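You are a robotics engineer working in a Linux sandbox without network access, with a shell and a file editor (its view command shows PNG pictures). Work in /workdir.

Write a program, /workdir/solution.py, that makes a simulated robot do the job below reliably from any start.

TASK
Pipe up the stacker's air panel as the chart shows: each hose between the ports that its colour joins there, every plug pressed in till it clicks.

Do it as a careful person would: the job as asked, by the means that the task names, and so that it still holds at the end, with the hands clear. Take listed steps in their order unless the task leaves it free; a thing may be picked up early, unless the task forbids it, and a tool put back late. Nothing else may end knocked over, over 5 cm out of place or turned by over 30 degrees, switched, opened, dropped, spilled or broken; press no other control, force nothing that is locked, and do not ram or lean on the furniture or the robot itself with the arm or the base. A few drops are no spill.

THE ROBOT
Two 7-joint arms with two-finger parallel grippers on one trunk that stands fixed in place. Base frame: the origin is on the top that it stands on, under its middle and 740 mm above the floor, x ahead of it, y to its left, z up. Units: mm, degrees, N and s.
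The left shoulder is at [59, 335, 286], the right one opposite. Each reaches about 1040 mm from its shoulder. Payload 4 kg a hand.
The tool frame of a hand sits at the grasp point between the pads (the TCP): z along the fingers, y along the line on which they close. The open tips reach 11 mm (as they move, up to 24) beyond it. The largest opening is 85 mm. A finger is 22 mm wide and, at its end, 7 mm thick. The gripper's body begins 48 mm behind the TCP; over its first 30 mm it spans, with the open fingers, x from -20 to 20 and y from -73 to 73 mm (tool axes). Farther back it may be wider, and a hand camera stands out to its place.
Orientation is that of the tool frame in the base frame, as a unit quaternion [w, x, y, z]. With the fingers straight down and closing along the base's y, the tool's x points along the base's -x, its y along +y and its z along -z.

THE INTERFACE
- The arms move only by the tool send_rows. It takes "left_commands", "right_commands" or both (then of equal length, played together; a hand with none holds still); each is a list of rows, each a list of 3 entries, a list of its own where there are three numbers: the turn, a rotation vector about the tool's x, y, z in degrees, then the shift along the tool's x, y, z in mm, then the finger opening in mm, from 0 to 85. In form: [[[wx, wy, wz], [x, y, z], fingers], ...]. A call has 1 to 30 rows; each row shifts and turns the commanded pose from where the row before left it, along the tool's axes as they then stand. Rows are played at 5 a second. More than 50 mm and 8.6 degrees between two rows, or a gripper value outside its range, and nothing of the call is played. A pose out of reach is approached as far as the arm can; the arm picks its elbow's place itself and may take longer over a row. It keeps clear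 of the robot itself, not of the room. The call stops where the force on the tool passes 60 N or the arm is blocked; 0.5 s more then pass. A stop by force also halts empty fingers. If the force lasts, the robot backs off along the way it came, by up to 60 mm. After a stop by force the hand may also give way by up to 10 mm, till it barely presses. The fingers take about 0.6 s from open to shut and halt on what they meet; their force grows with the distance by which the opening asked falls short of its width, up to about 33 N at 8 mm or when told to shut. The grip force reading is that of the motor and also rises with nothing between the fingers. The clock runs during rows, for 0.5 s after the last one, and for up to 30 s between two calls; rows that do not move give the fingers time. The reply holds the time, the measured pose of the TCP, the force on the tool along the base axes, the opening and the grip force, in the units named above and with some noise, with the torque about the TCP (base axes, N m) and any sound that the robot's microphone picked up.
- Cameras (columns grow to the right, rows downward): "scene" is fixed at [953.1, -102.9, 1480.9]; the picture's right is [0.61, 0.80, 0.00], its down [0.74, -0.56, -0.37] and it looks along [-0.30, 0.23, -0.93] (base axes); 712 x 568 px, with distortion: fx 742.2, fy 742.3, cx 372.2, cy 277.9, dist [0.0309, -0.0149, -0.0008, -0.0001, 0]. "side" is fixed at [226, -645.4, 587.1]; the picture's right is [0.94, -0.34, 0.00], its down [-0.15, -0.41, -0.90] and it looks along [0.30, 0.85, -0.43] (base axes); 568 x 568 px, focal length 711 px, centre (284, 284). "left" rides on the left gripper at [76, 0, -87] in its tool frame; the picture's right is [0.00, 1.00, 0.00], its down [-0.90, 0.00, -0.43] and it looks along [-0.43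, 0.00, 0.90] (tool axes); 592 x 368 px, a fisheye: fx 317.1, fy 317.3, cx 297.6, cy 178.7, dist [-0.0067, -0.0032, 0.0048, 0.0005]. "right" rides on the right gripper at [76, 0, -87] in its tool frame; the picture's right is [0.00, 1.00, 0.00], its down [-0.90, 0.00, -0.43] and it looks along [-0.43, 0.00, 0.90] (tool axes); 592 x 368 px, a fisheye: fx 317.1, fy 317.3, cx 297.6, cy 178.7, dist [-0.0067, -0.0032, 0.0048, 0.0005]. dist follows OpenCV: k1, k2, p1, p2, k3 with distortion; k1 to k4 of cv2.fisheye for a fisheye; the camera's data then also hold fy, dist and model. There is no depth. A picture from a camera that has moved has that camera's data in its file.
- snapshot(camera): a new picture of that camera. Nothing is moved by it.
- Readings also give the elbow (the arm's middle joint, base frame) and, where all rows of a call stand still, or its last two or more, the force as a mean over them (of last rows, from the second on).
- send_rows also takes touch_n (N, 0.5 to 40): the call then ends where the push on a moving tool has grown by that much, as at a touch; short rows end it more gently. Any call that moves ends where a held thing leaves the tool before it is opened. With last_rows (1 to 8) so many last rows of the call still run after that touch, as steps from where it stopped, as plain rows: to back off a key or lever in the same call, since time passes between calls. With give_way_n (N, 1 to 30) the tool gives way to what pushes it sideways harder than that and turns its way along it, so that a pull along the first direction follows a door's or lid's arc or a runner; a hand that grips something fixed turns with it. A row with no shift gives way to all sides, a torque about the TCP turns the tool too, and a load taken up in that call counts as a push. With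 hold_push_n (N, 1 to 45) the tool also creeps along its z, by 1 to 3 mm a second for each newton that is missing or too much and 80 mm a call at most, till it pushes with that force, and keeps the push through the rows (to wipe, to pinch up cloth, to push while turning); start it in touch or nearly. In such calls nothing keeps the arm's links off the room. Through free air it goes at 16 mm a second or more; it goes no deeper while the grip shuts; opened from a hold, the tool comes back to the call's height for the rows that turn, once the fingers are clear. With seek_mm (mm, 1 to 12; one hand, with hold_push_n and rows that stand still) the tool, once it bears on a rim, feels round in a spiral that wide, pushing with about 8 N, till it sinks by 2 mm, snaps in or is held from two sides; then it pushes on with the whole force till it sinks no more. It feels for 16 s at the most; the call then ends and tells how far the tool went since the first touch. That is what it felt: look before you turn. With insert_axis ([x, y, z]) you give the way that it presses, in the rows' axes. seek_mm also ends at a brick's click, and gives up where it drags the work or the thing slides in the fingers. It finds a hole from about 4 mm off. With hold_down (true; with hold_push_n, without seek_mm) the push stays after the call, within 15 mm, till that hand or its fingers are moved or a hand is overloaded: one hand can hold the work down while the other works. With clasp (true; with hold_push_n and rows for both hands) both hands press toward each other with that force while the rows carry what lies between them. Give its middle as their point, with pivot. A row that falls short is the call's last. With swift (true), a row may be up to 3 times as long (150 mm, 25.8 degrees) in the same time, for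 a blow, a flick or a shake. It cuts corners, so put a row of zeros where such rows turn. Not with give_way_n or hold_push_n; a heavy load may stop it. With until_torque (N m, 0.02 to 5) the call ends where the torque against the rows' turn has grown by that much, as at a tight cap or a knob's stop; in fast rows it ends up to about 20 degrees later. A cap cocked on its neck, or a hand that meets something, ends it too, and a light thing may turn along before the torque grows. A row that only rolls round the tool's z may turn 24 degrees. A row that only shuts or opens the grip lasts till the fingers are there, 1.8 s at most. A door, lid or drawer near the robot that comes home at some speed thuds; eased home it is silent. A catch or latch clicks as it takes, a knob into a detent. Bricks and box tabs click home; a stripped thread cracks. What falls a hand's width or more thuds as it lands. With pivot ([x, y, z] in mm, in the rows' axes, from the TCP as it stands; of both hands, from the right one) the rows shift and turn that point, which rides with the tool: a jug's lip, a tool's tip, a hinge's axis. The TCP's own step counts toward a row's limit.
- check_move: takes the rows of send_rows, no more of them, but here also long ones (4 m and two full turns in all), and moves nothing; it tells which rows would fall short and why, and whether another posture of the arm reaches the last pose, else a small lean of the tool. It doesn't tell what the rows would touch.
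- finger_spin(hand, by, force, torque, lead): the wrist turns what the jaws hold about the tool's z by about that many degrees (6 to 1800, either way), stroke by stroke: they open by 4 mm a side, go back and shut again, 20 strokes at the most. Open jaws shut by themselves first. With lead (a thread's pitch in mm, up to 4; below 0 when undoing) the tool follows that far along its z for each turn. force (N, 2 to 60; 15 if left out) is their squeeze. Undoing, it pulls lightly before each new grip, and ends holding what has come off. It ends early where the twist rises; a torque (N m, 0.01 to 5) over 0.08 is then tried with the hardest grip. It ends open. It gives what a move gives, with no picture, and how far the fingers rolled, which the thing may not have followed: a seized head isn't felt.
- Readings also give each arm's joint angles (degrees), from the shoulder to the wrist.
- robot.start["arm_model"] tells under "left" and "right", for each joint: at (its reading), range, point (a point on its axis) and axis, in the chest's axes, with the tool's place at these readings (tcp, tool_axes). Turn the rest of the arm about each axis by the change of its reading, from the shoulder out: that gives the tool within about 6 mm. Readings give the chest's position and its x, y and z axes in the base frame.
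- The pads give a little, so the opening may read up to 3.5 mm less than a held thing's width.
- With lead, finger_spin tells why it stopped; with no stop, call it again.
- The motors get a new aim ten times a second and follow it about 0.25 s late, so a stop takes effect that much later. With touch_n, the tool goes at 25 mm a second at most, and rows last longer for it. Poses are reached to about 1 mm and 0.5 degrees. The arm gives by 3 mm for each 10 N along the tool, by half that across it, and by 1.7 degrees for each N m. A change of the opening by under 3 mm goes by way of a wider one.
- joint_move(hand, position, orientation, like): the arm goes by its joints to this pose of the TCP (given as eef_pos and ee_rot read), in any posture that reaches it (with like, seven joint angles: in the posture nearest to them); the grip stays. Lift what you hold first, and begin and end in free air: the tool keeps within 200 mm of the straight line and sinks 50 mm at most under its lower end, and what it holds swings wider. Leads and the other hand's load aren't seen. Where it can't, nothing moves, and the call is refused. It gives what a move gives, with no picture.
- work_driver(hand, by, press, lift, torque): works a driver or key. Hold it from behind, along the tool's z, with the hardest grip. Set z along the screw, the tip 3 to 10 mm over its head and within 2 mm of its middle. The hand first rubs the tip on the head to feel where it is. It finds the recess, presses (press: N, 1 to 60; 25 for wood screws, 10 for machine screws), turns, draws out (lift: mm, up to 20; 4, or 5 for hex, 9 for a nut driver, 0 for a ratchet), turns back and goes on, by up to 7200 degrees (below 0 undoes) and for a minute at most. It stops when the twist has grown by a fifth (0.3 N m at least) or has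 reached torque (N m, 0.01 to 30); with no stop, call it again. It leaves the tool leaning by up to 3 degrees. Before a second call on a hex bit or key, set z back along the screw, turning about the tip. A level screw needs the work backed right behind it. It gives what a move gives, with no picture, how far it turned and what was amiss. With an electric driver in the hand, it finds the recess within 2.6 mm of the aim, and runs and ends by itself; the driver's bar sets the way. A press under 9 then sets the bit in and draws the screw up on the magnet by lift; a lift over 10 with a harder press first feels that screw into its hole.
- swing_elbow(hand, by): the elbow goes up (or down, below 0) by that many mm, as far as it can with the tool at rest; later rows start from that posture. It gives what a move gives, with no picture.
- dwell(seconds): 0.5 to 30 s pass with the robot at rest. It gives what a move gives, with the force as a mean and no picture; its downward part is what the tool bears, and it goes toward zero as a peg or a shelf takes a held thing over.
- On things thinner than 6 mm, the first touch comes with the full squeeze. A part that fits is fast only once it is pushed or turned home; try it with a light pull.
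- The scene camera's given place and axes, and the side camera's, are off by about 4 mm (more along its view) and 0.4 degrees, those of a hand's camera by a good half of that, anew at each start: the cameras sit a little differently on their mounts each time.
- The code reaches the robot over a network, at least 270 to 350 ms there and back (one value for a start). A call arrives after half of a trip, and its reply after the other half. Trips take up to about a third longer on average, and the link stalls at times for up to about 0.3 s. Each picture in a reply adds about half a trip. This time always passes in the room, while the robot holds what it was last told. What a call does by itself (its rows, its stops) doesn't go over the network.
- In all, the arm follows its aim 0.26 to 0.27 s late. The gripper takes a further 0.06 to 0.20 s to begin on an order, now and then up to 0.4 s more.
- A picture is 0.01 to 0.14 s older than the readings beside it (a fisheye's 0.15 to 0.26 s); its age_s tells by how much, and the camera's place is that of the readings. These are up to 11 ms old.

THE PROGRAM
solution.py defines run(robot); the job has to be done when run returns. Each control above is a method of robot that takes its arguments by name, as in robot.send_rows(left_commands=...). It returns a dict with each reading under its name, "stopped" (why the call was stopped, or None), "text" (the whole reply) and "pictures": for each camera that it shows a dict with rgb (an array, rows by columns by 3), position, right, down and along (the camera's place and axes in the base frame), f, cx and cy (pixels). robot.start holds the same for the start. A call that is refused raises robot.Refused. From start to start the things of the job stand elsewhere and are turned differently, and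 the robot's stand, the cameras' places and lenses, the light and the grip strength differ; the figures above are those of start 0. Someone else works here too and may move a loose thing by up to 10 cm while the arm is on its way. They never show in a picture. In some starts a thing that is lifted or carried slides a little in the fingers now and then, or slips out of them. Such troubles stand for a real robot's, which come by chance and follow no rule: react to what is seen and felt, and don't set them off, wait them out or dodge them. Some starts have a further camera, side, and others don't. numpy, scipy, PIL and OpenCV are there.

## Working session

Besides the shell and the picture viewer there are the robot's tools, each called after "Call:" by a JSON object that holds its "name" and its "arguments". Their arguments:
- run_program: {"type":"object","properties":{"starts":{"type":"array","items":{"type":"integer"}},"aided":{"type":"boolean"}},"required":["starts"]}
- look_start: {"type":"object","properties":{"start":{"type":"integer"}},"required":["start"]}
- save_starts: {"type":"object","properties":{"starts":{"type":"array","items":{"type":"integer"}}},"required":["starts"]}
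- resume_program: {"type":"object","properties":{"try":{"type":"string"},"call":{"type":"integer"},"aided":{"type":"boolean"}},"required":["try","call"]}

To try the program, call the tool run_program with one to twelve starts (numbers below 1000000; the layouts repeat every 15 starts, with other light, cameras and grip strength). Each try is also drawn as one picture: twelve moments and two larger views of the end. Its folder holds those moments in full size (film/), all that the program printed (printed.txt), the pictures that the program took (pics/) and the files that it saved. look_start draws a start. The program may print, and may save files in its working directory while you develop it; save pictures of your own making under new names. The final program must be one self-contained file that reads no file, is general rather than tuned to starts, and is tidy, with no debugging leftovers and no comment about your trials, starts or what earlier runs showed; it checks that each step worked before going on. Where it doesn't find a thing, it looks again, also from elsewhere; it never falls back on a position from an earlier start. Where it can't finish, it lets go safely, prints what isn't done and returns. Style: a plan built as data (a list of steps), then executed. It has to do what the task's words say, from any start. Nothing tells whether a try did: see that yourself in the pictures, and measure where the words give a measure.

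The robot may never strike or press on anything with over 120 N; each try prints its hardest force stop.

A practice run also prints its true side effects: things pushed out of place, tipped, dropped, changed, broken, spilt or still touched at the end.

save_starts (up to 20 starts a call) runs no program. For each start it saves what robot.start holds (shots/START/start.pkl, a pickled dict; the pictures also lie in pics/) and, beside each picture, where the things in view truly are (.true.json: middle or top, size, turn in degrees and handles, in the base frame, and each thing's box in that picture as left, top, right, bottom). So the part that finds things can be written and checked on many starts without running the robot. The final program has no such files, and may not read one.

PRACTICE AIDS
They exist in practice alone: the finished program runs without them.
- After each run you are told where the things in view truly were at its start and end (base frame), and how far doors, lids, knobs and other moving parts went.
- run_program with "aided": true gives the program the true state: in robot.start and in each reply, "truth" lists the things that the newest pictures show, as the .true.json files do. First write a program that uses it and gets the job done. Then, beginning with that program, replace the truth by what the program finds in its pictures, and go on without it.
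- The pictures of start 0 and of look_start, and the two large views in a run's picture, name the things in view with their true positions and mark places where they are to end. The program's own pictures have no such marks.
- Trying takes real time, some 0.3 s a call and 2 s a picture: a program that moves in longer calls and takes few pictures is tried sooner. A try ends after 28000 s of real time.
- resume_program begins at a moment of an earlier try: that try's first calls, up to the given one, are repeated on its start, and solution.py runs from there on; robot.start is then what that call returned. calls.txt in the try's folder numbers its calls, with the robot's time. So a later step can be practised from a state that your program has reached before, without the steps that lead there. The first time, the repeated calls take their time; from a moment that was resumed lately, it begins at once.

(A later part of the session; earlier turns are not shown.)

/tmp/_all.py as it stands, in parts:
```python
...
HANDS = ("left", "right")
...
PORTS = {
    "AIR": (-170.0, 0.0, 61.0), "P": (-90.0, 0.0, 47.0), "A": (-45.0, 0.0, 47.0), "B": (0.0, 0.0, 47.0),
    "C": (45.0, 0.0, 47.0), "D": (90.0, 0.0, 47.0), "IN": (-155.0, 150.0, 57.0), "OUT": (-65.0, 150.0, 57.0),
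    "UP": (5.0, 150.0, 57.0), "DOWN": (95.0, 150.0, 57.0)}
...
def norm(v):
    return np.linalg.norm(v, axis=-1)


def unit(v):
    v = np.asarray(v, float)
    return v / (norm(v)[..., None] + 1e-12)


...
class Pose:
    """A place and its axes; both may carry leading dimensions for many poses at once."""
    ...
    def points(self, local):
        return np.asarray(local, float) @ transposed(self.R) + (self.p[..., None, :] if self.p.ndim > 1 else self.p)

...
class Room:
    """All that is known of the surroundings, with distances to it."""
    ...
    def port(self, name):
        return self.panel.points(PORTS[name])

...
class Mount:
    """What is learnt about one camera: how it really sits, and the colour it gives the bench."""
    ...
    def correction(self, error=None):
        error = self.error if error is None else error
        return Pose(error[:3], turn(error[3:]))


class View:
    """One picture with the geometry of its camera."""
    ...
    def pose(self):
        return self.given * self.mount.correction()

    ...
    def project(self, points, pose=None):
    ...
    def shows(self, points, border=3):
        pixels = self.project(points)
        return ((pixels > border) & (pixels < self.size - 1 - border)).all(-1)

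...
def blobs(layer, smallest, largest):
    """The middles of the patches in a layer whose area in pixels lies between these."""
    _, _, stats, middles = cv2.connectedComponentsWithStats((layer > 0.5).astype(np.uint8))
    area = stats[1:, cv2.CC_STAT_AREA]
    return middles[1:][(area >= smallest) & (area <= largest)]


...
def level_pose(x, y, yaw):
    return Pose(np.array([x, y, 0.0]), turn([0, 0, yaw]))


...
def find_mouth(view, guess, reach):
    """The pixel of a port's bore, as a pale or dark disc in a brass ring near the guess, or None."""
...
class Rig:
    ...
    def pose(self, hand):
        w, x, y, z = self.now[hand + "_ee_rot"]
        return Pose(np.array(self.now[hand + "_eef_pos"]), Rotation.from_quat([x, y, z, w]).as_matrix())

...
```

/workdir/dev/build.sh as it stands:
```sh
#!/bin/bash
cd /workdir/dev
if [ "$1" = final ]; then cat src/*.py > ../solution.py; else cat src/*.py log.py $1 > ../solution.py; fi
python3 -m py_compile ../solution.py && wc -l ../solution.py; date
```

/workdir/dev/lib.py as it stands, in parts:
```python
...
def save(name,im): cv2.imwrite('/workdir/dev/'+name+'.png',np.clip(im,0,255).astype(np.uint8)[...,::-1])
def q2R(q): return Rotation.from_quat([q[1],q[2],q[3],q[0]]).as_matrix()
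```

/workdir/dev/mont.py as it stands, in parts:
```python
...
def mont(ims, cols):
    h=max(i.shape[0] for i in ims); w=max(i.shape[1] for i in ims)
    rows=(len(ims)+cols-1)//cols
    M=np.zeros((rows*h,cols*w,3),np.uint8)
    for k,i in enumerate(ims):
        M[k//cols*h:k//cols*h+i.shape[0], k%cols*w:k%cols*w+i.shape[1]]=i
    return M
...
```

```bash
cd /workdir/dev && cat src/60_rig.py src/65_route.py log.py lib.py fake.py e4.py e2.py
```

```text
# ---------------------------------------------------------------- driving the robot

class Rig:
    """The robot's controls and its latest readings."""

    def __init__(self, robot):
        self.robot, self.now = robot, robot.start
        chest = Pose(np.array(self.now["chest position"]), np.array(self.now["chest axes"]).T)
        self.arms = {hand: Arm(self.now["arm_model"][hand], chest) for hand in HANDS}
        self.mounts = {hand: Mount([2.5] * 3 + [0.3] * 3) for hand in HANDS}
        self.mounts["scene"] = Mount([6.0] * 3 + [0.5] * 3)
        self.opening = {hand: 85.0 for hand in HANDS}
        self.snaps = 0

    def call(self, control, **arguments):
        try:
            self.now = getattr(self.robot, control)(**arguments)
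        except self.robot.Refused as refusal:
            raise Setback(f"{control} was refused: {refusal}") from refusal
        heard = str(self.now.get("heard", ""))
        self.snaps += "snap" in heard or "click" in heard
        return self.now["stopped"]

    def pose(self, hand):
        w, x, y, z = self.now[hand + "_ee_rot"]
        return Pose(np.array(self.now[hand + "_eef_pos"]), Rotation.from_quat([x, y, z, w]).as_matrix())

    def joints(self, hand):
        return np.array(self.now[hand + "_joint angles"])

    def width(self, hand):
        return self.now[hand + "_grip_width"]

    def force(self, hand):
        return np.array(self.now.get(hand + "_mean force", self.now[hand + "_contact_force"]))

    def look(self, camera):
        picture = self.robot.snapshot(camera=camera)["pictures"][camera]
        hand = (self.pose(camera), self.width(camera)) if camera in HANDS else ()
        return View(picture, self.mounts[camera], *hand)

    def move(self, hand, *goals, mm=25.0, degrees=6.0, opening=None, **options):
        """Takes the tool straight from goal to goal; returns why it was stopped, or None."""
        if opening is not None:
            self.opening[hand] = float(opening)
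        rows, at = [], self.pose(hand)
        for goal in goals:
            count = int(max(1, np.ceil(norm(goal.p - at.p) / mm), np.ceil(norm(turn_of(at.R.T @ goal.R)) / degrees)))
            way = at.toward(goal, np.linspace(0, 1, count + 1))
            steps = way[:-1].inverse() * way[1:]
            rows += [[w.tolist(), s.tolist(), self.opening[hand]] for w, s in zip(turn_of(steps.R), steps.p)]
            at = goal
        for first in range(0, len(rows), 30):
            stopped = self.call("send_rows", **{hand + "_commands": rows[first:first + 30]}, **options)
            if stopped:
                return stopped
        return None

    def stay(self, hand, rows=1, opening=None, **options):
        """Rows that leave the tool where it is, to work the fingers or to press."""
        if opening is not None:
            self.opening[hand] = float(opening)
        still = [[[0, 0, 0], [0, 0, 0], self.opening[hand]]] * rows
        return self.call("send_rows", **{hand + "_commands": still}, **options)

    def swing(self, hand, q, goal=None):
        """Takes the arm by its joints to this posture."""
        goal = goal or self.arms[hand].chain(q)[2]
        x, y, z, w = Rotation.from_matrix(goal.R).as_quat()
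        stopped = self.call("joint_move", hand=hand, position=goal.p.tolist(), orientation=[w, x, y, z], like=q.tolist())
        if stopped:
            raise Setback(f"the {hand} arm was stopped on its way: {stopped}")


# ---------------------------------------------------------------- getting about

class Pilot:
    """Moves one arm at a time through the room without hitting anything."""

    def __init__(self, rig, room):
        self.rig, self.room = rig, room

    def set_robot(self, hand):
        """Makes the mast, the arms' feet and the other arm obstacles for this hand."""
        capsules = [(0 * UP, 900 * UP, 28), (np.array([-60.0, 0, 60]), 60 * UP, 70)]
        for arm in self.rig.arms.values():
            capsules += [(arm.shoulder * [1, 1, 0], arm.shoulder - 60 * UP, 48), (arm.shoulder - 40 * UP, arm.shoulder, 72)]
        other = HANDS[hand == "left"]
        places, _, tool = self.rig.arms[other].chain(self.rig.joints(other))
        capsules += [(places[1], places[3], 72), (places[3], places[5], 68), (places[5], tool.backed(30).p, 95)]
        self.room.robot = capsules

    def link_gaps(self, hand, q):
        """How near the arm's links come to hard things and to hoses, and the tool's pose."""
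        arm = self.rig.arms[hand]
        links, tool = arm.links(q)
        hard = (np.minimum(self.room.far_gap(links), links[..., 2] - 70) - arm.LINK_RADII).min(-1)
        upper = np.stack([arm.shoulder + 0 * tool.p, links[..., 0, :], links[..., 1, :]], -2)
        own = np.min([norm(tool.backed(back).p[..., None, :] - upper).min(-1) for back in (0, 100, 200)], 0) - 150
        return np.minimum(hard, own), (self.room.hose_gap(links) - arm.LINK_RADII).min(-1), tool

    def _hazard(self, hand, q, load):
        """For postures on the way: the gap to hard things and a cost for coming near hoses."""
        hard, soft, tool = self.link_gaps(hand, q)
        spheres = hand_spheres(max(self.rig.width(hand), 16))[PADS - 12::1]
        points, room = tool.points(spheres[:, :3]), self.room
        gaps = np.min([room.bench_gap(points), room.far_gap(points), room.plug_gap(points)], 0)
        hard = np.minimum(hard, (gaps - spheres[:, 3]).min(-1))
        cost = shortfall(np.minimum(soft, (room.hose_gap(points) - spheres[:, 3]).min(-1)), 45)
        if load is not None:
            hose = load(tool)
            raised = np.where(hose[..., 2] > 12, room.bench_gap(hose), room.bench_gap(hose * [1, 1, 0] + 60 * UP) - 40)
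            cost += shortfall(np.min([raised + 15, room.far_gap(hose), room.hose_gap(hose)], 0).clip(0).min(-1), 45)
        return hard, cost

    def _rate(self, hand, routes, load, count=14):
        """The cost in seconds, with surcharges, of routes through postures; infinite if they hit something."""
        share = np.linspace(0, 1, count)[:, None]
        q = routes[:, :-1, None] + share * np.diff(routes, axis=1)[:, :, None]
        hard, soft = self._hazard(hand, q, load)
        ends = np.minimum(hard[:, 0, 0], hard[:, -1, -1])
        seconds = np.abs(np.diff(routes, axis=1)).max(-1) / 19
        cost = (1.3 + seconds * (1 + (25 * soft + 6 * shortfall(hard, 50)).mean(-1))).sum(-1) + 8 * soft.max((1, 2))
        return np.where(hard.min((1, 2)) < np.minimum(18, ends - 3), np.inf, cost)

    def route(self, hand, start, end, load=None):
        """The cheapest way found between two postures: (cost, postures to pass)."""
        arm = self.rig.arms[hand]
        best = np.array([start, end])
        best_cost = self._rate(hand, best[None], load, 30)[0]
        least = 1.3 + np.abs(end - start).max() / 19
        for stops, spread in ((1, 12), (2, 12), (2, 25), (1, 35), (3, 35)):
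            if best_cost < least + 2 + 1.5 * stops + spread / 6:
                break
            shares = np.sort(RNG.beta(*[(2, 0.6, 0.8)[stops - 1]] * 2, (24, stops)), axis=1)[..., None]
            via = start + shares * (end - start) + spread * RNG.standard_normal((24, stops, 7)) * [0.5, 0.3, 0.5, 0.6, 1, 1, 1]
            via[..., 1] -= np.sign(via[..., 1]) * RNG.uniform(5, 35, (24, 1))
            via = np.clip(via, arm.low + 6, arm.high - 6)
            via[..., 3] = np.maximum(via[..., 3], 25)
            routes = np.concatenate([np.tile(start, (24, 1, 1)), via, np.tile(end, (24, 1, 1))], 1)
            costs = self._rate(hand, routes, load, 20 - 3 * stops)
            if costs.min() < best_cost:
                best, best_cost = routes[costs.argmin()], costs.min()
        return best_cost, best

    def _legs(self, hand, start, end):
        """Splits a move by the joints into parts in which the tool strays little."""
        places = self.rig.arms[hand].chain(line(start, end, 15))[2].p
        strays = capsule_gap(places, places[0], places[-1] + 1e-3, 0).max()
        sinks = min(places[0, 2], places[-1, 2]) - places[:, 2].min()
        if strays < 150 and sinks < 35:
            return [end]
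        middle = (start + end) / 2
        return self._legs(hand, start, middle) + self._legs(hand, middle, end)

    def travel(self, hand, postures, goals=None, load=None):
        """Goes to the first of these postures that can be reached at a fair cost; returns its index."""
        self.set_robot(hand)
        start, found = self.rig.joints(hand), []
        for i, end in enumerate(postures[:6]):
            cost, way = self.route(hand, start, end, load)
            found.append((cost + 3 * i, i, way))
            if min(f[0] for f in found) < 12 + 4 * i + np.abs(end - start).max() / 19:
                break
        cost, i, way = min(found, key=lambda f: f[0], default=(np.inf, None, None))
        if not np.isfinite(cost):
            raise Setback(f"no free way for the {hand} arm")
        stops = [q for a, b in itertools.pairwise(way) for q in self._legs(hand, a, b)]
        for q in stops[:-1]:
            self.rig.swing(hand, q)
        self.rig.swing(hand, stops[-1], None if goals is None else goals[i])
        return i

    def travel_time(self, hand, q):
        return np.abs(q - self.rig.joints(hand)).max(-1) / 19

    def look_at(self, hand, target, distances, elevations, azimuths, rate=None):
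        """Takes a picture of the target with the hand's camera, from the handiest of these sides."""
        self.set_robot(hand)
        distance, elevation, azimuth, roll = grid(distances, elevations, azimuths, np.arange(0, 360, 45))
        out = heading(azimuth) * np.cos(np.radians(elevation))[:, None] + UP * np.sin(np.radians(elevation))[:, None]
        eyes = Pose(target + distance[:, None] * out, frame(-out, heading(azimuth + 90)) @ spin(UP, roll))
        tools = eyes * Pose(HAND_EYE, frame(HAND_GAZE, [0, 1, 0])).inverse()
        tools = tools[(tools.R[:, 2, 2] < -0.25) & (tools.p[:, 2] > 60)]
        index, q = self.rig.arms[hand].postures(tools, 10)
        cost = self.travel_time(hand, q) + (0 if rate is None else rate(tools[index]))
        keep = np.argsort(cost)[:300]
        hard, soft = self._hazard(hand, q[keep], None)
        cost = np.where(hard > 25, cost[keep] + 30 * soft + 6 * shortfall(hard, 70), np.inf)
        self.travel(hand, q[keep[np.argsort(cost)[:np.isfinite(cost).sum()]]])
        return self.rig.look(hand)



# ---- dev logging
import pickle, time, sys
np.set_printoptions(precision=1, suppress=True, linewidth=200)
LOG=[]
_call=Rig.call; _look=Rig.look
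def _c(self,control,**k):
    t=time.time(); cpu=time.process_time()-getattr(self,'_cpu',0)
    try:
        r=_call(self,control,**k)
    finally:
        self._n=getattr(self,'_n',0)+1; self._cpu=time.process_time()
    h=k.get('hand') or ('left' if 'left_commands' in k else 'right')
    n=self.now; ex={a:b for a,b in k.items() if a in('touch_n','hold_push_n','seek_mm')}
    like=' dq %.0f'%np.abs(np.array(k['like'])-self.joints(h)).max() if 'like' in k else ' rows %d'%len(k.get(h+'_commands',[]))
    print(f"   #{self._n} t={n['time']:.0f} cpu {cpu:.1f} real {time.time()-t:.0f} {control[:5]} {h[0]}{like} {ex or ''} p{self.pose(h).p} q{self.joints(h).round().astype(int)} F{self.force(h)} w{self.width(h)} {n.get('heard','')} {[v for a,v in n.items() if 'first touch' in a] or ''} {(r or '')[:90]}",flush=True)
    return r
def _l(self,camera):
    cpu=time.process_time()-getattr(self,'_cpu',0)
    r=self.robot.snapshot(camera=camera); self._n=getattr(self,'_n',0)+1; self._cpu=time.process_time()
    picture=r['pictures'][camera]
    hand = (self.pose(camera), self.width(camera)) if camera in HANDS else ()
    v=View(picture, self.mounts[camera], *hand); v.n=self._n; v.truth=r.get('truth')
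    who=sys._getframe(1).f_code.co_name+'<'+sys._getframe(2).f_code.co_name
    P=dict(picture); P['rgb']=cv2.imencode('.png',picture['rgb'])[1]
    with open('log.pkl','ab') as f: pickle.dump(dict(n=self._n,cam=camera,who=who,pic=P,now={k:x for k,x in self.now.items() if k not in('pictures','arm_model','text','truth')},truth=r.get('truth'),err=self.mounts[camera].error.copy()),f)
    print(f'   #{self._n} look {camera} ({who}) cpu {cpu:.1f}',flush=True)
    return v
Rig.call=_c; Rig.look=_l
import glob, pickle, json, time, sys, os
_src=''.join(open(f).read() for f in sorted(glob.glob('/workdir/dev/src/*.py')))
open('/tmp/_all.py','w').write(_src)
exec(compile(_src,'/tmp/_all.py','exec'))
np.set_printoptions(precision=2, suppress=True, linewidth=170)
from mont import mont
def start(s): return pickle.load(open(f'/workdir/shots/{s}/start.pkl','rb'))
def truth(s,cam='scene'): return json.load(open(f'/workdir/shots/{s}/pics/000_{cam}.true.json'))['things']
def save(name,im): cv2.imwrite('/workdir/dev/'+name+'.png',np.clip(im,0,255).astype(np.uint8)[...,::-1])
def q2R(q): return Rotation.from_quat([q[1],q[2],q[3],q[0]]).as_matrix()
# kinematic stand-in for the robot, to try the planning offline
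from lib import *
class Fake:
    class Refused(Exception): pass
    def __init__(s,k):
        s.start=start(k); s.now=dict(s.start); s.t=0
        chest=Pose(np.array(s.start['chest position']),np.array(s.start['chest axes']).T)
        s.arms={h:Arm(s.start['arm_model'][h],chest) for h in HANDS}
    def _set(s,h,q):
        T=s.arms[h].chain(q)[2]; x,y,z,w=Rotation.from_matrix(T.R).as_quat()
        s.now={**s.now,h+'_joint angles':list(q),h+'_eef_pos':list(T.p),h+'_ee_rot':[w,x,y,z],'time':s.t,'stopped':None}; return s.now
    def joint_move(s,hand,position,orientation,like):
        s.t+=1.3+np.abs(np.array(like)-s.now[hand+'_joint angles']).max()/19; return s._set(hand,np.array(like))
    def send_rows(s,**k):
        h='left' if 'left_commands' in k else 'right'; q=np.array(s.now[h+'_joint angles']); T=s.arms[h].chain(q)[2]
        for w,d,g in k[h+'_commands']:
            T=T*Pose(np.array(d,float),turn(w)); q,ok=s.arms[h].follow(q,T); s.t+=.2
            if not ok or s.arms[h].margin(q)<0: print('      !! short',q)
        s.t+=.9; s.now={**s.now,h+'_grip_width':g if g>0 else 16}
        return s._set(h,q)
    def snapshot(s,camera): return {'pictures':{camera:s.start['pictures'][camera]}}
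def run(robot):
    print('wall',time.time())
    rig=Rig(robot); room=Room(); pilot=Pilot(rig,room); sv=Survey(room,rig.mounts)
    room.panel=find_panel(rig.look('scene'))
    yaw=bearing(room.panel.R[:,0])
    v=pilot.look_at('left',room.panel.points([0,330,130]),[330,400],[45,55],yaw-90+np.array([-30,0,30]))
    room.chart=find_chart(v); print('chart',room.chart, room.chart and read_chart(v,room.chart))
    used=[]
    def differs(t): return sum(8*shortfall(norm(turn_of(u.T@t.R)),130) for u in used)
    for k in range(4):
        v=pilot.look_at('left',room.panel.points(PANEL_MIDDLE+([0,0,0],[-70,0,0],[70,0,0],[0,0,0])[k]),[(270,200,200,270)[k]],[55,70,85],np.arange(0,360,45),differs)
        used.append(v.tool.R)
        print('ports',sv.add(v,14 if k==0 else 6),room.panel.p,bearing(room.panel.R[:,0]),rig.mounts['left'].error)
    print('wall',time.time())
def plugs(b,col):
    r=b.r.snapshot(camera='scene')
    return [t for t in r['truth'] if t['name']==col+' hose plug']
def grasp(c,a,n,th,side,a0=-3,depth=7):
    t=np.radians(th); z=np.sin(t)*a-np.cos(t)*n; e=np.cos(t)*a+np.sin(t)*n
    P=np.array(c)+a0*a-depth*n+11*e-23.5*z
    return P,frame(z,side*e)
def run(robot):
    b=B(robot); Z=np.array([0,0,1.]); h='right'
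    a=np.array([np.cos(np.radians(36)),np.sin(np.radians(36)),0]); c=np.array([466,79,8.])
    P,R=grasp(c,a,Z,45,1)
    b.call('joint_move',hand=h,position=(P+80*Z).tolist(),orientation=R2q(R)); b.go(h,P+80*Z,R,grip=36); b.snap(h)
    b.go(h,P+20*Z,R); b.go(h,P+15*Z,R); b.snap(h)
    r=b.go(h,P,R,touch_n=5); b.go(h,P,R,grip=0); b.call('dwell',seconds=.5); print(b.last['text']); b.snap(h); b.snap('side')
    b.go(h,P+100*Z,R); b.snap(h); b.snap('side')
    port=np.array([504.4,233.2,55])
    P,R=grasp(port+Z*(23.5+25),-Z,-a,45,1)
    b.go(h,P+30*Z,R,mm=15,deg=6); b.snap(h); b.snap('side'); b.snap('scene')
    b.go(h,P-15*Z,R); b.go(h,P-20*Z,R); b.snap(h); print(plugs(b,'blue'))
    b.go(h,P-45*Z,R,touch_n=3); print(b.last['text']); b.snap(h); print(plugs(b,'blue'))
    r=b.call('send_rows',right_commands=[[[0,0,0],[0,0,0],0]]*5,hold_push_n=20,seek_mm=5,insert_axis=(R.T@-Z).tolist()); print(r['text'])
    b.snap(h); print(plugs(b,'blue'))
    p,R=b.pose(h)
    b.go(h,p,R,grip=36); b.go(h,p-R[:,2]*80,R); b.snap(h); b.snap('side'); print(plugs(b,'blue'))
    b.save()
```

```bash
cd /workdir/dev && ./build.sh e4.py
```

```text
856 ../solution.py
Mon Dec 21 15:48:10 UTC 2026
```

Call:
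{"name": "run_program", "arguments": {"starts": [0,9,6,13], "aided": true}}

```text
start 0: the program ran to its end; ended at 21 s after 11 calls; force stops 0; side effects: none; picture: runs/006_start0/film.png
truly, at the start (base frame, mm): blue air hose middle [358.0, 30.0, 4.0]; blue hose plug middle [466.0, 79.0, 8.0], turned 126.0 degrees; blue hose plug middle [438.0, 117.0, 8.0], turned 126.0 degrees; green air hose middle [306.0, 76.0, 9.0]; green hose plug middle [396.0, 157.0, 8.0], turned 145.0 degrees; green hose plug middle [335.0, 192.0, 9.0], turned 152.0 degrees; yellow air hose middle [275.0, 169.0, 4.0]; yellow hose plug middle [329.0, 275.0, 8.0], turned 166.0 degrees; yellow hose plug middle [278.0, 288.0, 8.0], turned 164.0 degrees; red air hose middle [853.0, 561.0, 4.0]; red hose plug middle [798.0, 456.0, 8.0], turned 141.0 degrees; red hose plug middle [761.0, 486.0, 8.0], turned 141.0 degrees; black air hose middle [778.0, 703.0, 4.0]; black hose plug middle [762.0, 585.0, 8.0], turned 161.0 degrees; black hose plug middle [717.0, 601.0, 8.0], turned 161.0 degrees; hose chart middle [289.0, 521.0, 133.0], turned 47.0 degrees
truly, at the end (base frame, mm): blue air hose middle [358.0, 30.0, 4.0]; blue hose plug middle [466.0, 79.0, 8.0], turned 126.0 degrees; blue hose plug middle [438.0, 117.0, 8.0], turned 126.0 degrees; green air hose middle [306.0, 76.0, 9.0]; green hose plug middle [396.0, 157.0, 8.0], turned 145.0 degrees; green hose plug middle [335.0, 192.0, 9.0], turned 152.0 degrees; yellow air hose middle [275.0, 169.0, 4.0]; yellow hose plug middle [329.0, 275.0, 8.0], turned 166.0 degrees; yellow hose plug middle [278.0, 288.0, 8.0], turned 164.0 degrees; red air hose middle [853.0, 561.0, 4.0]; red hose plug middle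 [798.0, 456.0, 8.0], turned 141.0 degrees; red hose plug middle [761.0, 486.0, 8.0], turned 141.0 degrees; black air hose middle [778.0, 703.0, 4.0]; black hose plug middle [762.0, 585.0, 8.0], turned 161.0 degrees; black hose plug middle [717.0, 601.0, 8.0], turned 161.0 degrees; hose chart middle [289.0, 521.0, 133.0], turned 47.0 degrees
wall 1797868143.5558226
   #1 look scene (run<<module>) cpu 0.9
   #2 t=4 cpu 0.1 real 3 joint l dq 0  p[502.8 471.3 287. ] q[  20   53   43   59   13  106 -117] F[ 0.   0.1 -1. ] w85.4   
   #3 look left (look_at<run) cpu 0.0
chart None None
   #4 t=7 cpu 0.2 real 2 joint l dq 1  p[573.2 365.5 211.5] q[  11   42   22   66   -6   86 -127] F[ 0.  -0.4 -0.5] w85.4   
   #5 look left (look_at<run) cpu 0.0
ports 10 [620.4 352.1   0. ] 44.96631550630282 [-0.2  0.5 -3.6  0.   0.1  0. ]
   #6 t=11 cpu 0.2 real 3 joint l dq 1  p[491.  364.  144.6] q[  25   36   60  111  -53   62 -162] F[-0.2 -0.4  1. ] w85.4   
   #7 look left (look_at<run) cpu 0.0
ports 7 [622.7 354.7   0. ] 44.967262959108986 [ 2.7  0.2 -3.8  0.   0.2  0. ]
   #8 t=17 cpu 0.4 real 4 joint l dq 2  p[555.8 394.2 134.8] q[  4  29   2 109  32  30 -74] F[-1.1 -0.6 -0.3] w85.4   
   #9 look left (look_at<run) cpu 0.0
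ports 6 [622.8 354.3   0. ] 44.699287563443775 [ 2.7  0.5 -3.7  0.   0.1  0.3]
   #10 t=20 cpu 0.5 real 2 joint l dq 1  p[498.6 289.2 179.7] q[ 31  28   0 111  50  55 -60] F[0.3 0.1 0. ] w85.4   
   #11 look left (look_at<run) cpu 0.0
ports 7 [622.7 354.3   0. ] 44.68864407229138 [ 2.8  0.7 -3.8  0.1  0.1  0.3]
wall 1797868173.0964737

start 9: the program ran to its end; ended at 22 s after 11 calls; force stops 0; side effects: none; picture: runs/006_start9/film.png
truly, at the start (base frame, mm): blue air hose middle [371.0, 131.0, 4.0]; blue hose plug middle [372.0, 250.0, 8.0], turned -169.0 degrees; blue hose plug middle [325.0, 240.0, 8.0], turned -169.0 degrees; green air hose middle [227.0, 134.0, 4.0]; green hose plug middle [256.0, 248.0, 8.0], turned 178.0 degrees; green hose plug middle [208.0, 250.0, 8.0], turned 178.0 degrees; yellow air hose middle [99.0, 125.0, 4.0]; yellow hose plug middle [102.0, 243.0, 8.0], turned -170.0 degrees; yellow hose plug middle [55.0, 235.0, 8.0], turned -170.0 degrees; red air hose middle [361.0, 865.0, 4.0]; red hose plug middle [308.0, 759.0, 8.0], turned 142.0 degrees; red hose plug middle [270.0, 789.0, 8.0], turned 142.0 degrees; black air hose middle [63.0, 865.0, 4.0]; black hose plug middle [126.0, 765.0, 8.0], turned -159.0 degrees; black hose plug middle [82.0, 748.0, 8.0], turned -159.0 degrees; decaf pod middle [260.0, -200.0, 22.0], turned 103.0 degrees
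truly, at the end (base frame, mm): blue air hose middle [371.0, 131.0, 4.0]; blue hose plug middle [372.0, 250.0, 8.0], turned -169.0 degrees; blue hose plug middle [325.0, 240.0, 8.0], turned -169.0 degrees; green air hose middle [227.0, 134.0, 4.0]; green hose plug middle [256.0, 248.0, 8.0], turned 178.0 degrees; green hose plug middle [208.0, 250.0, 8.0], turned 178.0 degrees; yellow air hose middle [99.0, 125.0, 4.0]; yellow hose plug middle [102.0, 243.0, 8.0], turned -170.0 degrees; yellow hose plug middle [55.0, 235.0, 8.0], turned -170.0 degrees; red air hose middle [361.0, 865.0, 4.0]; red hose plug middle [308.0, 759.0, 8.0], turned 142.0 degrees; red hose plug middle [270.0, 789.0, 8.0], turned 142.0 degrees; black air hose middle [63.0, 865.0, 4.0]; black hose plug middle [126.0, 765.0, 8.0], turned -159.0 degrees; black hose plug middle [82.0, 748.0, 8.0], turned -159.0 degrees; decaf pod middle [260.0, -200.0, 22.0], turned 103.0 degrees
wall 1797868143.4809504
   #1 look scene (run<<module>) cpu 0.8
   #2 t=3 cpu 0.2 real 2 joint l dq 0  p[ 97.3 626.5 287.1] q[ -42   33   26   91   18  101 -143] F[-0.1 -0.1  1. ] w85.1   
   #3 look left (look_at<run) cpu 0.0
chart Pose(p=array([ 20.4, 596.6,   0. ]), R=array([[ 0., -1.,  0.],
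       [ 1.,  0.,  0.],
       [ 0.,  0.,  1.]])) {'blue': ['AIR', 'P'], 'green': ['A', 'OUT'], 'yellow': ['B', 'IN'], 'red': ['C', 'DOWN'], 'black': ['D', 'UP']}
   #4 t=6 cpu 0.2 real 2 joint l dq 2  p[316.5 569.2 160.4] q[ -26   52   21   76   -3  101 -128] F[ 1.2 -0.8  0.1] w85.1   
   #5 look left (look_at<run) cpu 0.0
ports 8 [286.7 540.9   0. ] 89.83259381420153 [ 1.7 -2.3  3.3  0.1  0.3  0.1]
   #6 t=10 cpu 0.2 real 2 joint l dq 1  p[211.4 511.7 117.6] q[ -32   44   53  116  -35   81 -161] F[-0.7 -0.3 -0.1] w85.1   
   #7 look left (look_at<run) cpu 0.0
ports 4 [288.2 539.8   0. ] 89.95957156169547 [ 1.5 -1.4  3.3  0.   0.   0.1]
   #8 t=15 cpu 0.4 real 4 joint l dq 3  p[245.5 528.2 133.2] q[-18  20   3 129  31  48 -91] F[ 0.5 -0.1 -0.4] w85.1   
   #9 look left (look_at<run) cpu 0.0
ports 7 [288.6 539.5   0. ] 89.84383889815753 [ 0.9 -1.7  3.2 -0.1  0.1  0.2]
   #10 t=22 cpu 0.4 real 3 joint l dq 3  p[269.7 505.1 206. ] q[-80  30 -70 112  31  78  -5] F[-0.7 -0.3 -0.1] w85.1   
   #11 look left (look_at<run) cpu 0.0
ports 8 [288.3 539.4   0. ] 89.76569675419799 [ 1.  -1.1  3.1  0.1  0.1  0.3]
wall 1797868172.5920548

start 6: the program ran to its end; ended at 21 s after 12 calls; force stops 0; side effects: none; picture: runs/006_start6/film.png
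truly, at the start (base frame, mm): blue air hose middle [418.0, 4.0, 4.0]; blue hose plug middle [526.0, 51.0, 8.0], turned 125.0 degrees; blue hose plug middle [499.0, 90.0, 8.0], turned 125.0 degrees; green air hose middle [328.0, 28.0, 4.0]; green hose plug middle [421.0, 100.0, 8.0], turned 139.0 degrees; green hose plug middle [385.0, 131.0, 8.0], turned 139.0 degrees; yellow air hose middle [306.0, 148.0, 4.0]; yellow hose plug middle [397.0, 224.0, 8.0], turned 142.0 degrees; yellow hose plug middle [359.0, 254.0, 8.0], turned 142.0 degrees; red air hose middle [887.0, 544.0, 4.0]; red hose plug middle [806.0, 457.0, 8.0], turned 125.0 degrees; red hose plug middle [778.0, 496.0, 8.0], turned 125.0 degrees; black air hose middle [810.0, 649.0, 4.0]; black hose plug middle [750.0, 548.0, 8.0], turned 138.0 degrees; black hose plug middle [714.0, 580.0, 8.0], turned 138.0 degrees; hose chart middle [464.0, 619.0, 133.0], turned 42.0 degrees
truly, at the end (base frame, mm): blue air hose middle [418.0, 4.0, 4.0]; blue hose plug middle [526.0, 51.0, 8.0], turned 125.0 degrees; blue hose plug middle [499.0, 90.0, 8.0], turned 125.0 degrees; green air hose middle [328.0, 28.0, 4.0]; green hose plug middle [421.0, 100.0, 8.0], turned 139.0 degrees; green hose plug middle [385.0, 131.0, 8.0], turned 139.0 degrees; yellow air hose middle [306.0, 148.0, 4.0]; yellow hose plug middle [397.0, 224.0, 8.0], turned 142.0 degrees; yellow hose plug middle [359.0, 254.0, 8.0], turned 142.0 degrees; red air hose middle [887.0, 544.0, 4.0]; red hose plug middle [806.0, 457.0, 8.0], turned 125.0 degrees; red hose plug middle [778.0, 496.0, 8.0], turned 125.0 degrees; black air hose middle [810.0, 649.0, 4.0]; black hose plug middle [750.0, 548.0, 8.0], turned 138.0 degrees; black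 hose plug middle [714.0, 580.0, 8.0], turned 138.0 degrees; hose chart middle [464.0, 619.0, 133.0], turned 42.0 degrees
wall 1797868143.4854822
   #1 look scene (run<<module>) cpu 0.9
   #2 t=3 cpu 0.2 real 2 joint l dq 0  p[496.1 417.8 294.8] q[  34   46   48   71   12   95 -146] F[ 0.4 -0.8  0.2] w85.2   
   #3 look left (look_at<run) cpu 0.0
chart None None
   #4 t=6 cpu 0.1 real 2 joint l dq 0  p[612.2 266.6 187.9] q[  33   60   40   47   -3   98 -142] F[ 0.2  0.4 -0.6] w85.2   
   #5 look left (look_at<run) cpu 0.0
ports 9 [655.6 318.9   0. ] 45.10383137024935 [ 0.  -0.  -0.2 -0.   0.  -0. ]
   #6 t=10 cpu 0.2 real 3 joint l dq 2  p[538.8 353.  133.5] q[  10   46   48   94  -56   80 -165] F[-0.1 -0.5  0. ] w85.2   
   #7 look left (look_at<run) cpu 0.0
ports 8 [658.3 318.6   0. ] 45.05878000500585 [ 1.6  1.7  0.1 -0.1  0.1 -0. ]
   #8 t=14 cpu 0.4 real 3 joint l dq 1  p[475.3 400.5  94.7] q[   9   39   25   97  -13   58 -120] F[ 0.1  0.7 -0.2] w85.2   
   #9 t=18 cpu 0.0 real 3 joint l dq 1  p[591.4 357.7 134.8] q[  8  32   1 102  30  35 -75] F[-0.4  0.4  0.3] w85.2   
   #10 look left (look_at<run) cpu 0.0
ports 6 [658.2 318.8   0. ] 45.19866730782308 [ 1.7  1.4  0.  -0.1  0.1 -0.1]
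   #11 t=21 cpu 0.4 real 2 joint l dq 0  p[534.1 251.9 179.9] q[ 33  33   0 101  46  59 -56] F[0.4 0.3 0.2] w85.2   
   #12 look left (look_at<run) cpu 0.0
ports 7 [658.  318.4   0. ] 44.72001796487939 [ 2.2  1.8 -0.2  0.   0.   0.3]
wall 1797868171.5332928

start 13: the program ran to its end; ended at 20 s after 12 calls; force stops 0; side effects: none; picture: runs/006_start13/film.png
truly, at the start (base frame, mm): blue air hose middle [342.0, 108.0, 4.0]; blue hose plug middle [397.0, 213.0, 8.0], turned 164.0 degrees; blue hose plug middle [351.0, 226.0, 8.0], turned 164.0 degrees; green air hose middle [268.0, 147.0, 4.0]; green hose plug middle [301.0, 260.0, 8.0], turned 175.0 degrees; green hose plug middle [254.0, 264.0, 8.0], turned 175.0 degrees; yellow air hose middle [190.0, 122.0, 4.0]; yellow hose plug middle [212.0, 239.0, 8.0], turned -179.0 degrees; yellow hose plug middle [164.0, 238.0, 8.0], turned -179.0 degrees; red air hose middle [395.0, 870.0, 4.0]; red hose plug middle [393.0, 752.0, 8.0], turned 167.0 degrees; red hose plug middle [346.0, 762.0, 8.0], turned 167.0 degrees; black air hose middle [255.0, 861.0, 4.0]; black hose plug middle [239.0, 743.0, 8.0], turned 160.0 degrees; black hose plug middle [193.0, 759.0, 8.0], turned 160.0 degrees; hose chart middle [-86.0, 629.0, 133.0], turned 95.0 degrees
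truly, at the end (base frame, mm): blue air hose middle [342.0, 108.0, 4.0]; blue hose plug middle [397.0, 213.0, 8.0], turned 164.0 degrees; blue hose plug middle [351.0, 226.0, 8.0], turned 164.0 degrees; green air hose middle [268.0, 147.0, 4.0]; green hose plug middle [301.0, 260.0, 8.0], turned 175.0 degrees; green hose plug middle [254.0, 264.0, 8.0], turned 175.0 degrees; yellow air hose middle [190.0, 122.0, 4.0]; yellow hose plug middle [212.0, 239.0, 8.0], turned -179.0 degrees; yellow hose plug middle [164.0, 238.0, 8.0], turned -179.0 degrees; red air hose middle [395.0, 870.0, 4.0]; red hose plug middle [393.0, 752.0, 8.0], turned 167.0 degrees; red hose plug middle [346.0, 762.0, 8.0], turned 167.0 degrees; black air hose middle [255.0, 861.0, 4.0]; black hose plug middle [239.0, 743.0, 8.0], turned 160.0 degrees; black hose plug middle [193.0, 759.0, 8.0], turned 160.0 degrees; decaf pod middle [260.0, -200.0, 22.0], turned 103.0 degrees
wall 1797868143.6746156
   #1 look scene (run<<module>) cpu 0.9
   #2 t=2 cpu 0.2 real 2 joint l dq 0  p[177.5 666.7 229.5] q[ -44   30   22   91    6   85 -105] F[0.3 0.6 0.3] w85.1   
   #3 t=4 cpu 0.0 real 1 joint l dq 0  p[135.2 599.2 265.6] q[ -30   35   25   98   20   97 -109] F[0.8 0.3 0.8] w85.1   
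   #4 look left (look_at<run) cpu 0.0
chart None None
   #5 t=7 cpu 0.1 real 2 joint l dq 1  p[315.9 536.  179.4] q[-16  40  24  90  -1  89 -89] F[ 0.6 -0.4  1.4] w85.1   
   #6 look left (look_at<run) cpu 0.0
ports 8 [289.3 539.2   0. ] 89.6109897874372 [-1.1  0.2 -1.6  0.  -0.  -0. ]
   #7 t=12 cpu 0.2 real 3 joint l dq 1  p[213.4 510.7 117.3] q[ -22   59   76  116  -43   96 -144] F[ 0.2  0.2 -0.1] w85.1   
   #8 look left (look_at<run) cpu 0.0
ports 4 [288.5 539.1   0. ] 89.6311552726056 [-1.5 -0.4 -1.2 -0.  -0.  -0. ]
   #9 t=15 cpu 0.3 real 2 joint l dq 1  p[175.1 601.9 139.2] q[ -29   50   92  126  -55   87 -165] F[-0.5  0.5 -0.3] w85.1   
   #10 look left (look_at<run) cpu 0.0
ports 7 [288.1 539.4   0. ] 89.93399795371818 [-1.6 -0.8 -1.5 -0.1 -0.  -0.3]
   #11 t=19 cpu 0.5 real 2 joint l dq 1  p[345.1 504.7 152.7] q[  14   67   67   83  -19  101 -122] F[ 0.2 -0.1  0.2] w85.1   
   #12 look left (look_at<run) cpu 0.0
ports 10 [288.1 539.7   0. ] 89.97194355885131 [-1.5 -0.5 -1.6 -0.1 -0.1 -0.4]
wall 1797868170.8527982
```

```bash
cd /workdir/dev && cat >> lib.py <<'EOF'
def readlog(run):
    out=[]
    with open(f'/workdir/runs/{run}/log.pkl','rb') as f:
        while True:
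            try: d=pickle.load(f)
            except EOFError: break
            d['pic']['rgb']=cv2.imdecode(d['pic']['rgb'],-1); out.append(d)
    return out
def views(run,err=None):
    mounts={h:Mount([2.5]*3+[.3]*3) for h in HANDS}; mounts['scene']=Mount([6]*3+[.5]*3); mounts['side']=Mount([6]*3+[.5]*3)
    V=[]
    for d in readlog(run):
        c=d['cam']; n=d['now']
        hand=(Pose(np.array(n[c+'_eef_pos']),q2R(n[c+'_ee_rot'])),n[c+'_grip_width']) if c in HANDS else ()
        v=View(d['pic'],mounts[c],*hand); v.raw=d['pic']['rgb']; v.n=d['n']; v.cam=c; v.who=d['who']; v.truth=d['truth']; v.now=n
        mounts[c].error=d['err']; V.append(v)
    return V,mounts
EOF
cat mont.py; cat > t5.py <<'EOF'
from lib import *
ims=[]
for s in (0,9,6,13):
    V,m=views(f'006_start{s}')
    v=V[1]; im=v.raw.copy()
    layer = cv2.morphologyEx(v.layer("brass") - v.layer("yellow"), cv2.MORPH_OPEN, np.ones((3, 3), np.uint8))
    for p in blobs(layer,12,900): cv2.circle(im,tuple(p.astype(int)),8,(255,0,255),1)
    ims.append(im)
save('m1',np.vstack([np.hstack(ims[:2]),np.hstack(ims[2:])]))
EOF
python3 t5.py
```

```text
import sys, cv2, numpy as np
def mont(ims, cols):
    h=max(i.shape[0] for i in ims); w=max(i.shape[1] for i in ims)
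    rows=(len(ims)+cols-1)//cols
    M=np.zeros((rows*h,cols*w,3),np.uint8)
    for k,i in enumerate(ims):
        M[k//cols*h:k//cols*h+i.shape[0], k%cols*w:k%cols*w+i.shape[1]]=i
    return M
if __name__=='__main__':
    out=sys.argv[1]; cols=int(sys.argv[2])
    cv2.imwrite(out,mont([cv2.imread(f) for f in sys.argv[3:]],cols))
```

View /workdir/dev/m1.png

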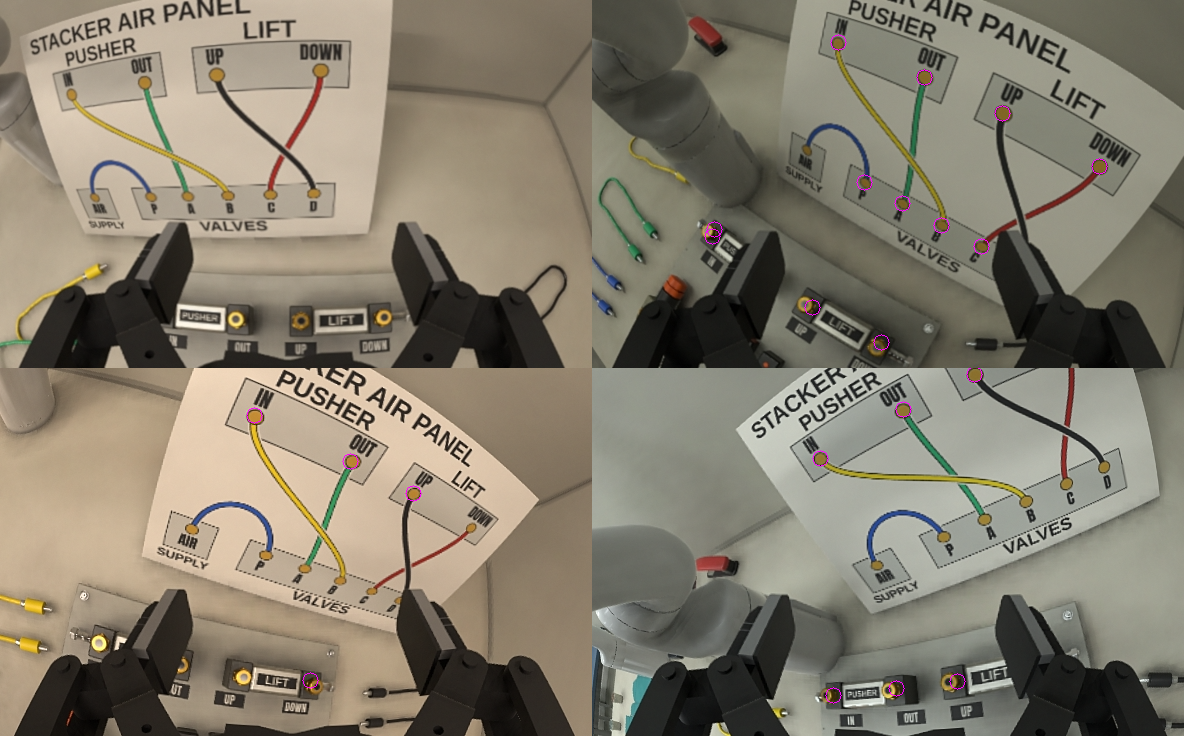

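```bash
cd /workdir/dev && cat > t6.py <<'EOF'
from lib import *
init={0:(622.7,354.3,44.7),9:(288.3,539.4,89.8),6:(658,318.4,44.8),13:(288.1,539.7,90)}
ims=[];S=[]
names=list(PORTS)
for si,s in enumerate(init):
    V,m=views(f'006_start{s}')
    room=Room(); room.panel=level_pose(*init[s])
    for v in V[2:]:
        im=cv2.resize(v.raw,None,fx=1.5,fy=1.5,interpolation=cv2.INTER_CUBIC)
        for k,name in enumerate(names):
            mouth=room.port(name); sight=v.pose.p-mouth
            if v.shows(mouth,12) and unit(sight)[2]>.5:
                px=find_mouth(v,mouth,4)
                if px is not None:
                    cv2.drawMarker(im,tuple(((px+.5)*1.5-.5).round().astype(int)),(255,0,255),cv2.MARKER_CROSS,5); S.append((si,v,k,px))
        ims.append(im)
save('m1',mont(ims[:4],2)); save('m2',mont(ims[12:],2))
P0=np.array(list(PORTS.values()))
def res(x,free):
    P=P0+x[:30].reshape(10,3)*free; out=[]
    for si,v,k,px in S:
        y=x[30+9*si:39+9*si]
        out.append((v.project(level_pose(*y[:3]).points(P[k]),v.given*v.mount.correction(y[3:]))-px)/.4)
    out+= [x[33+9*si:39+9*si]/np.array([2.5]*3+[.3]*3) for si in range(4)]+[x[:30]/np.tile([1,1,10],10)]
    return np.concatenate(out)
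x0=np.concatenate([np.zeros(30)]+[list(init[s])+[0]*6 for s in init])
for free in (0,1):
    r=least_squares(res,x0,args=(free,),loss='soft_l1',f_scale=1.5)
    e=r.fun[:2*len(S)].reshape(-1,2)*.4
    print('rms px',np.sqrt((e**2).mean()),np.percentile(norm(e),[50,90,100])); print(P0+r.x[:30].reshape(10,3)); print(r.x[30:].reshape(4,9))
EOF
python3 t6.py
```

```text
rms px 0.36908861389750053 [0.44 0.83 1.15]
[[-170.    0.   61.]
 [ -90.    0.   47.]
 [ -45.    0.   47.]
 [   0.    0.   47.]
 [  45.    0.   47.]
 [  90.    0.   47.]
 [-155.  150.   57.]
 [ -65.  150.   57.]
 [   5.  150.   57.]
 [  95.  150.   57.]]
[[622.71 354.19  44.65   2.93   0.73  -3.81   0.08   0.09   0.34]
 [288.36 539.39  89.74   1.05  -1.1    3.14   0.15   0.05   0.31]
 [657.98 318.36  44.71   2.31   1.82  -0.15   0.    -0.     0.32]
 [288.06 539.72  89.97  -1.39  -0.56  -1.65  -0.07  -0.12  -0.36]]
rms px 0.17375906010360703 [0.23 0.35 0.5 ]
[[-170.     -0.05   62.6 ]
 [ -89.98   -0.04   48.7 ]
 [ -45.     -0.     48.67]
 [   0.      0.     48.6 ]
 [  44.97   -0.01   48.47]
 [  90.      0.01   48.44]
 [-154.99  150.06   58.6 ]
 [ -64.97  150.04   58.57]
 [   5.01  149.96   58.73]
 [  94.96  150.03   58.42]]
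[[622.59 354.41  44.95   2.2    0.91  -5.31   0.04   0.16   0.05]
 [288.84 539.86  89.86   0.74  -1.6    1.53  -0.01   0.06   0.19]
 [657.82 318.2   44.71   1.74   2.08  -1.57   0.04   0.07   0.37]
 [288.49 539.95  90.    -2.3   -0.59  -3.08  -0.07   0.01  -0.35]]
```

View /workdir/dev/m1.png

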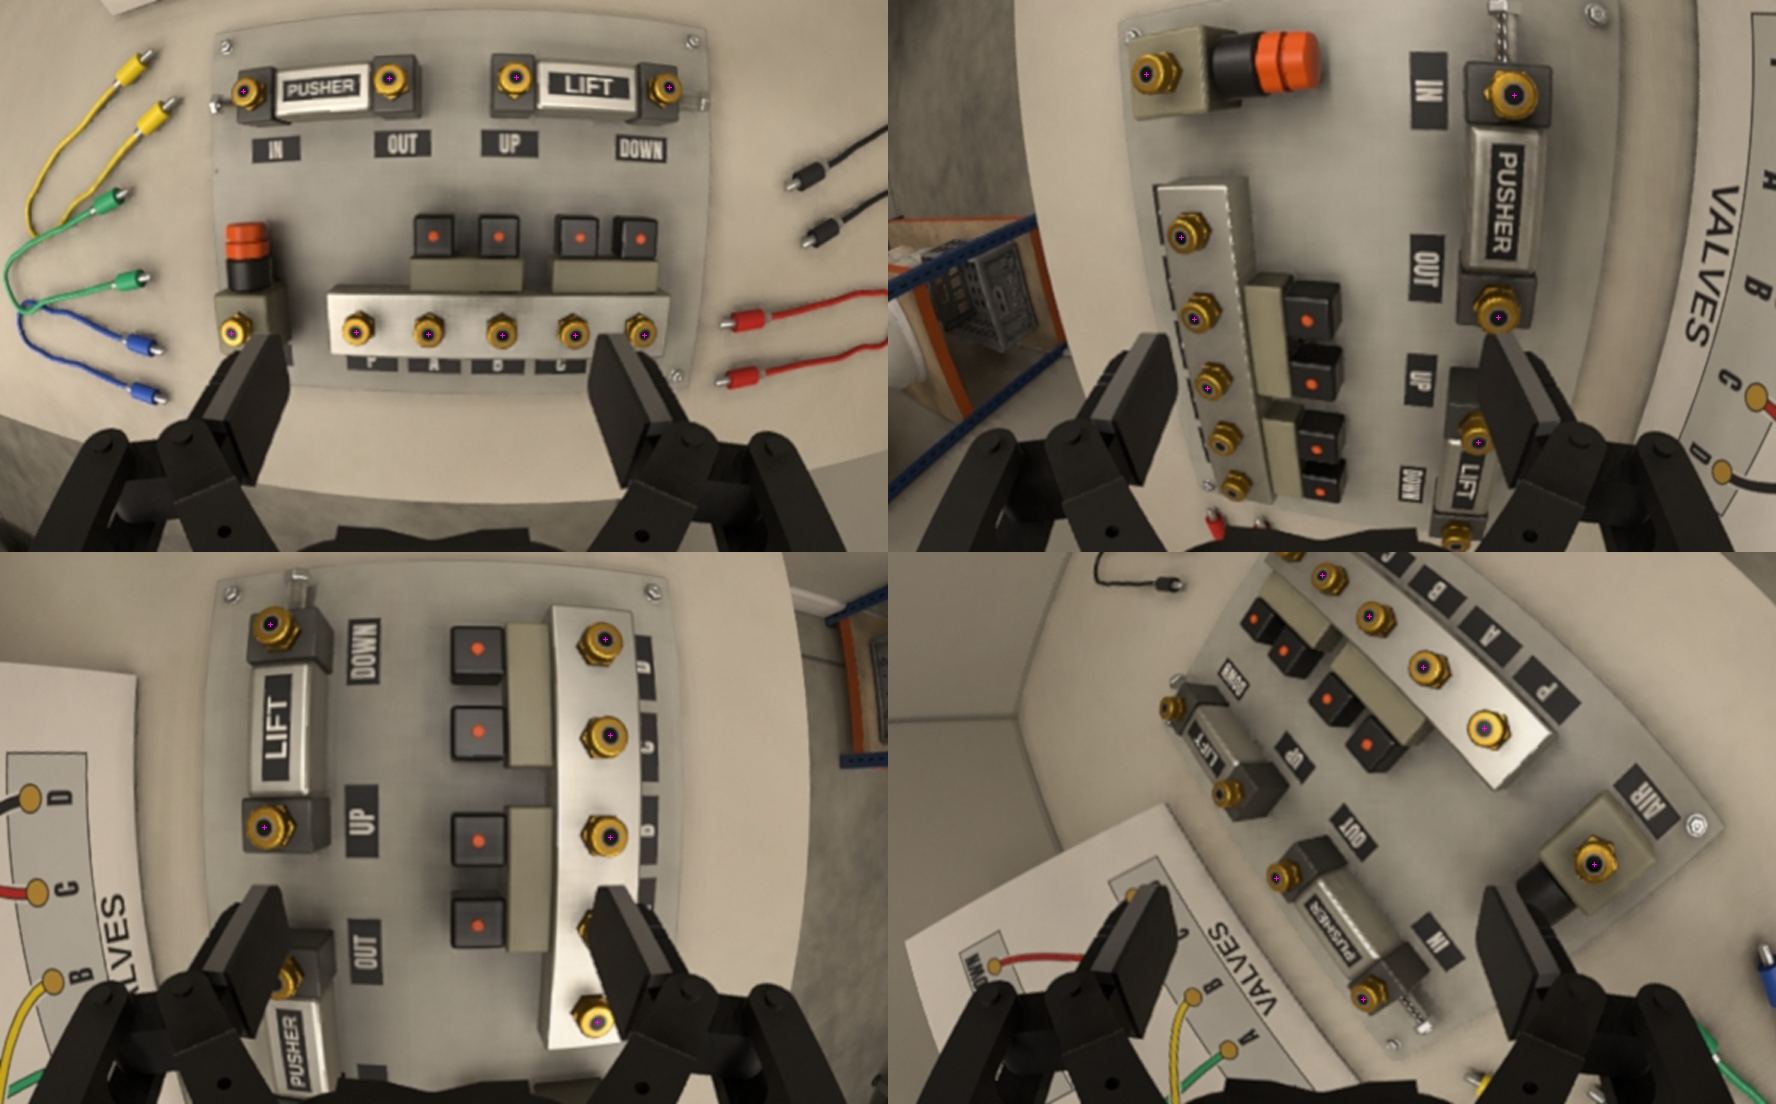

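```bash
cd /workdir/dev && sed -i 's/61\.0)/62.5)/; s/47\.0)/48.5)/g; s/57\.0)/58.5)/g' src/05_things.py && sed -i 's/Mount(\[2.5\] \* 3 + \[0.3\] \* 3)/Mount([2.5, 2.5, 4.0, 0.3, 0.3, 0.3])/' src/60_rig.py && ls ../runs ../runs/003_start0/pics ../runs/005_start0/pics | grep -v json | tr '\n' ' '; python3 - <<'EOF'
import json,glob
f=sorted(glob.glob('/workdir/shots/0/pics/000_scene.true.json'))[0]
t=json.load(open(f))['things']
for x in t[:3]: print(x)
print(t[-1])
EOF
```

```text
../runs: 002_start0 003_start0 004_start0 005_start0 006_start0 006_start13 006_start6 006_start9  ../runs/003_start0/pics: 000_left.png 000_right.png 000_scene.png 000_side.png 004_right.png 008_right.png 012_right.png 014_side.png 016_right.png 017_side.png 020_right.png 021_side.png 022_scene.png 025_right.png 026_scene.png  ../runs/005_start0/pics: 039_right.png 042_right.png 044_right.png 045_scene.png 047_right.png 048_scene.png 050_right.png 051_side.png 052_scene.png 055_right.png 056_scene.png 058_right.png 060_scene.png 062_scene.png 065_scene.png 068_scene.png 071_scene.png 074_right.png 075_side.png 076_scene.png {'name': 'blue air hose', 'centre': [358.0, 30.0, 4.0], 'corners': [[448.0, 66.0, 8.0], [420.0, 105.0, 8.0], [286.0, -6.0, 3.0], [307.0, -34.0, 3.0]], 'top_z': 8.0, 'box': [212, 271, 297, 313]}
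{'name': 'blue hose plug', 'centre': [466.0, 79.0, 8.0], 'size': [16.0, 16.0, 47.0], 'yaw': 126.0, 'tilt': 90, 'foot_top_z': [0.0, 16.0], 'box': [289, 310, 311, 321]}
{'name': 'blue hose plug', 'centre': [438.0, 117.0, 8.0], 'size': [16.0, 16.0, 47.0], 'yaw': 126.0, 'tilt': 90, 'foot_top_z': [0.0, 16.0], 'box': [296, 290, 319, 300]}
{'name': 'hose chart', 'centre': [289.0, 521.0, 133.0], 'size': [420.0, 193.0, 265.0], 'yaw': 47.0, 'tilt': 0, 'foot_top_z': [0.0, 265.0], 'box': [317, 44, 517, 193]}
```

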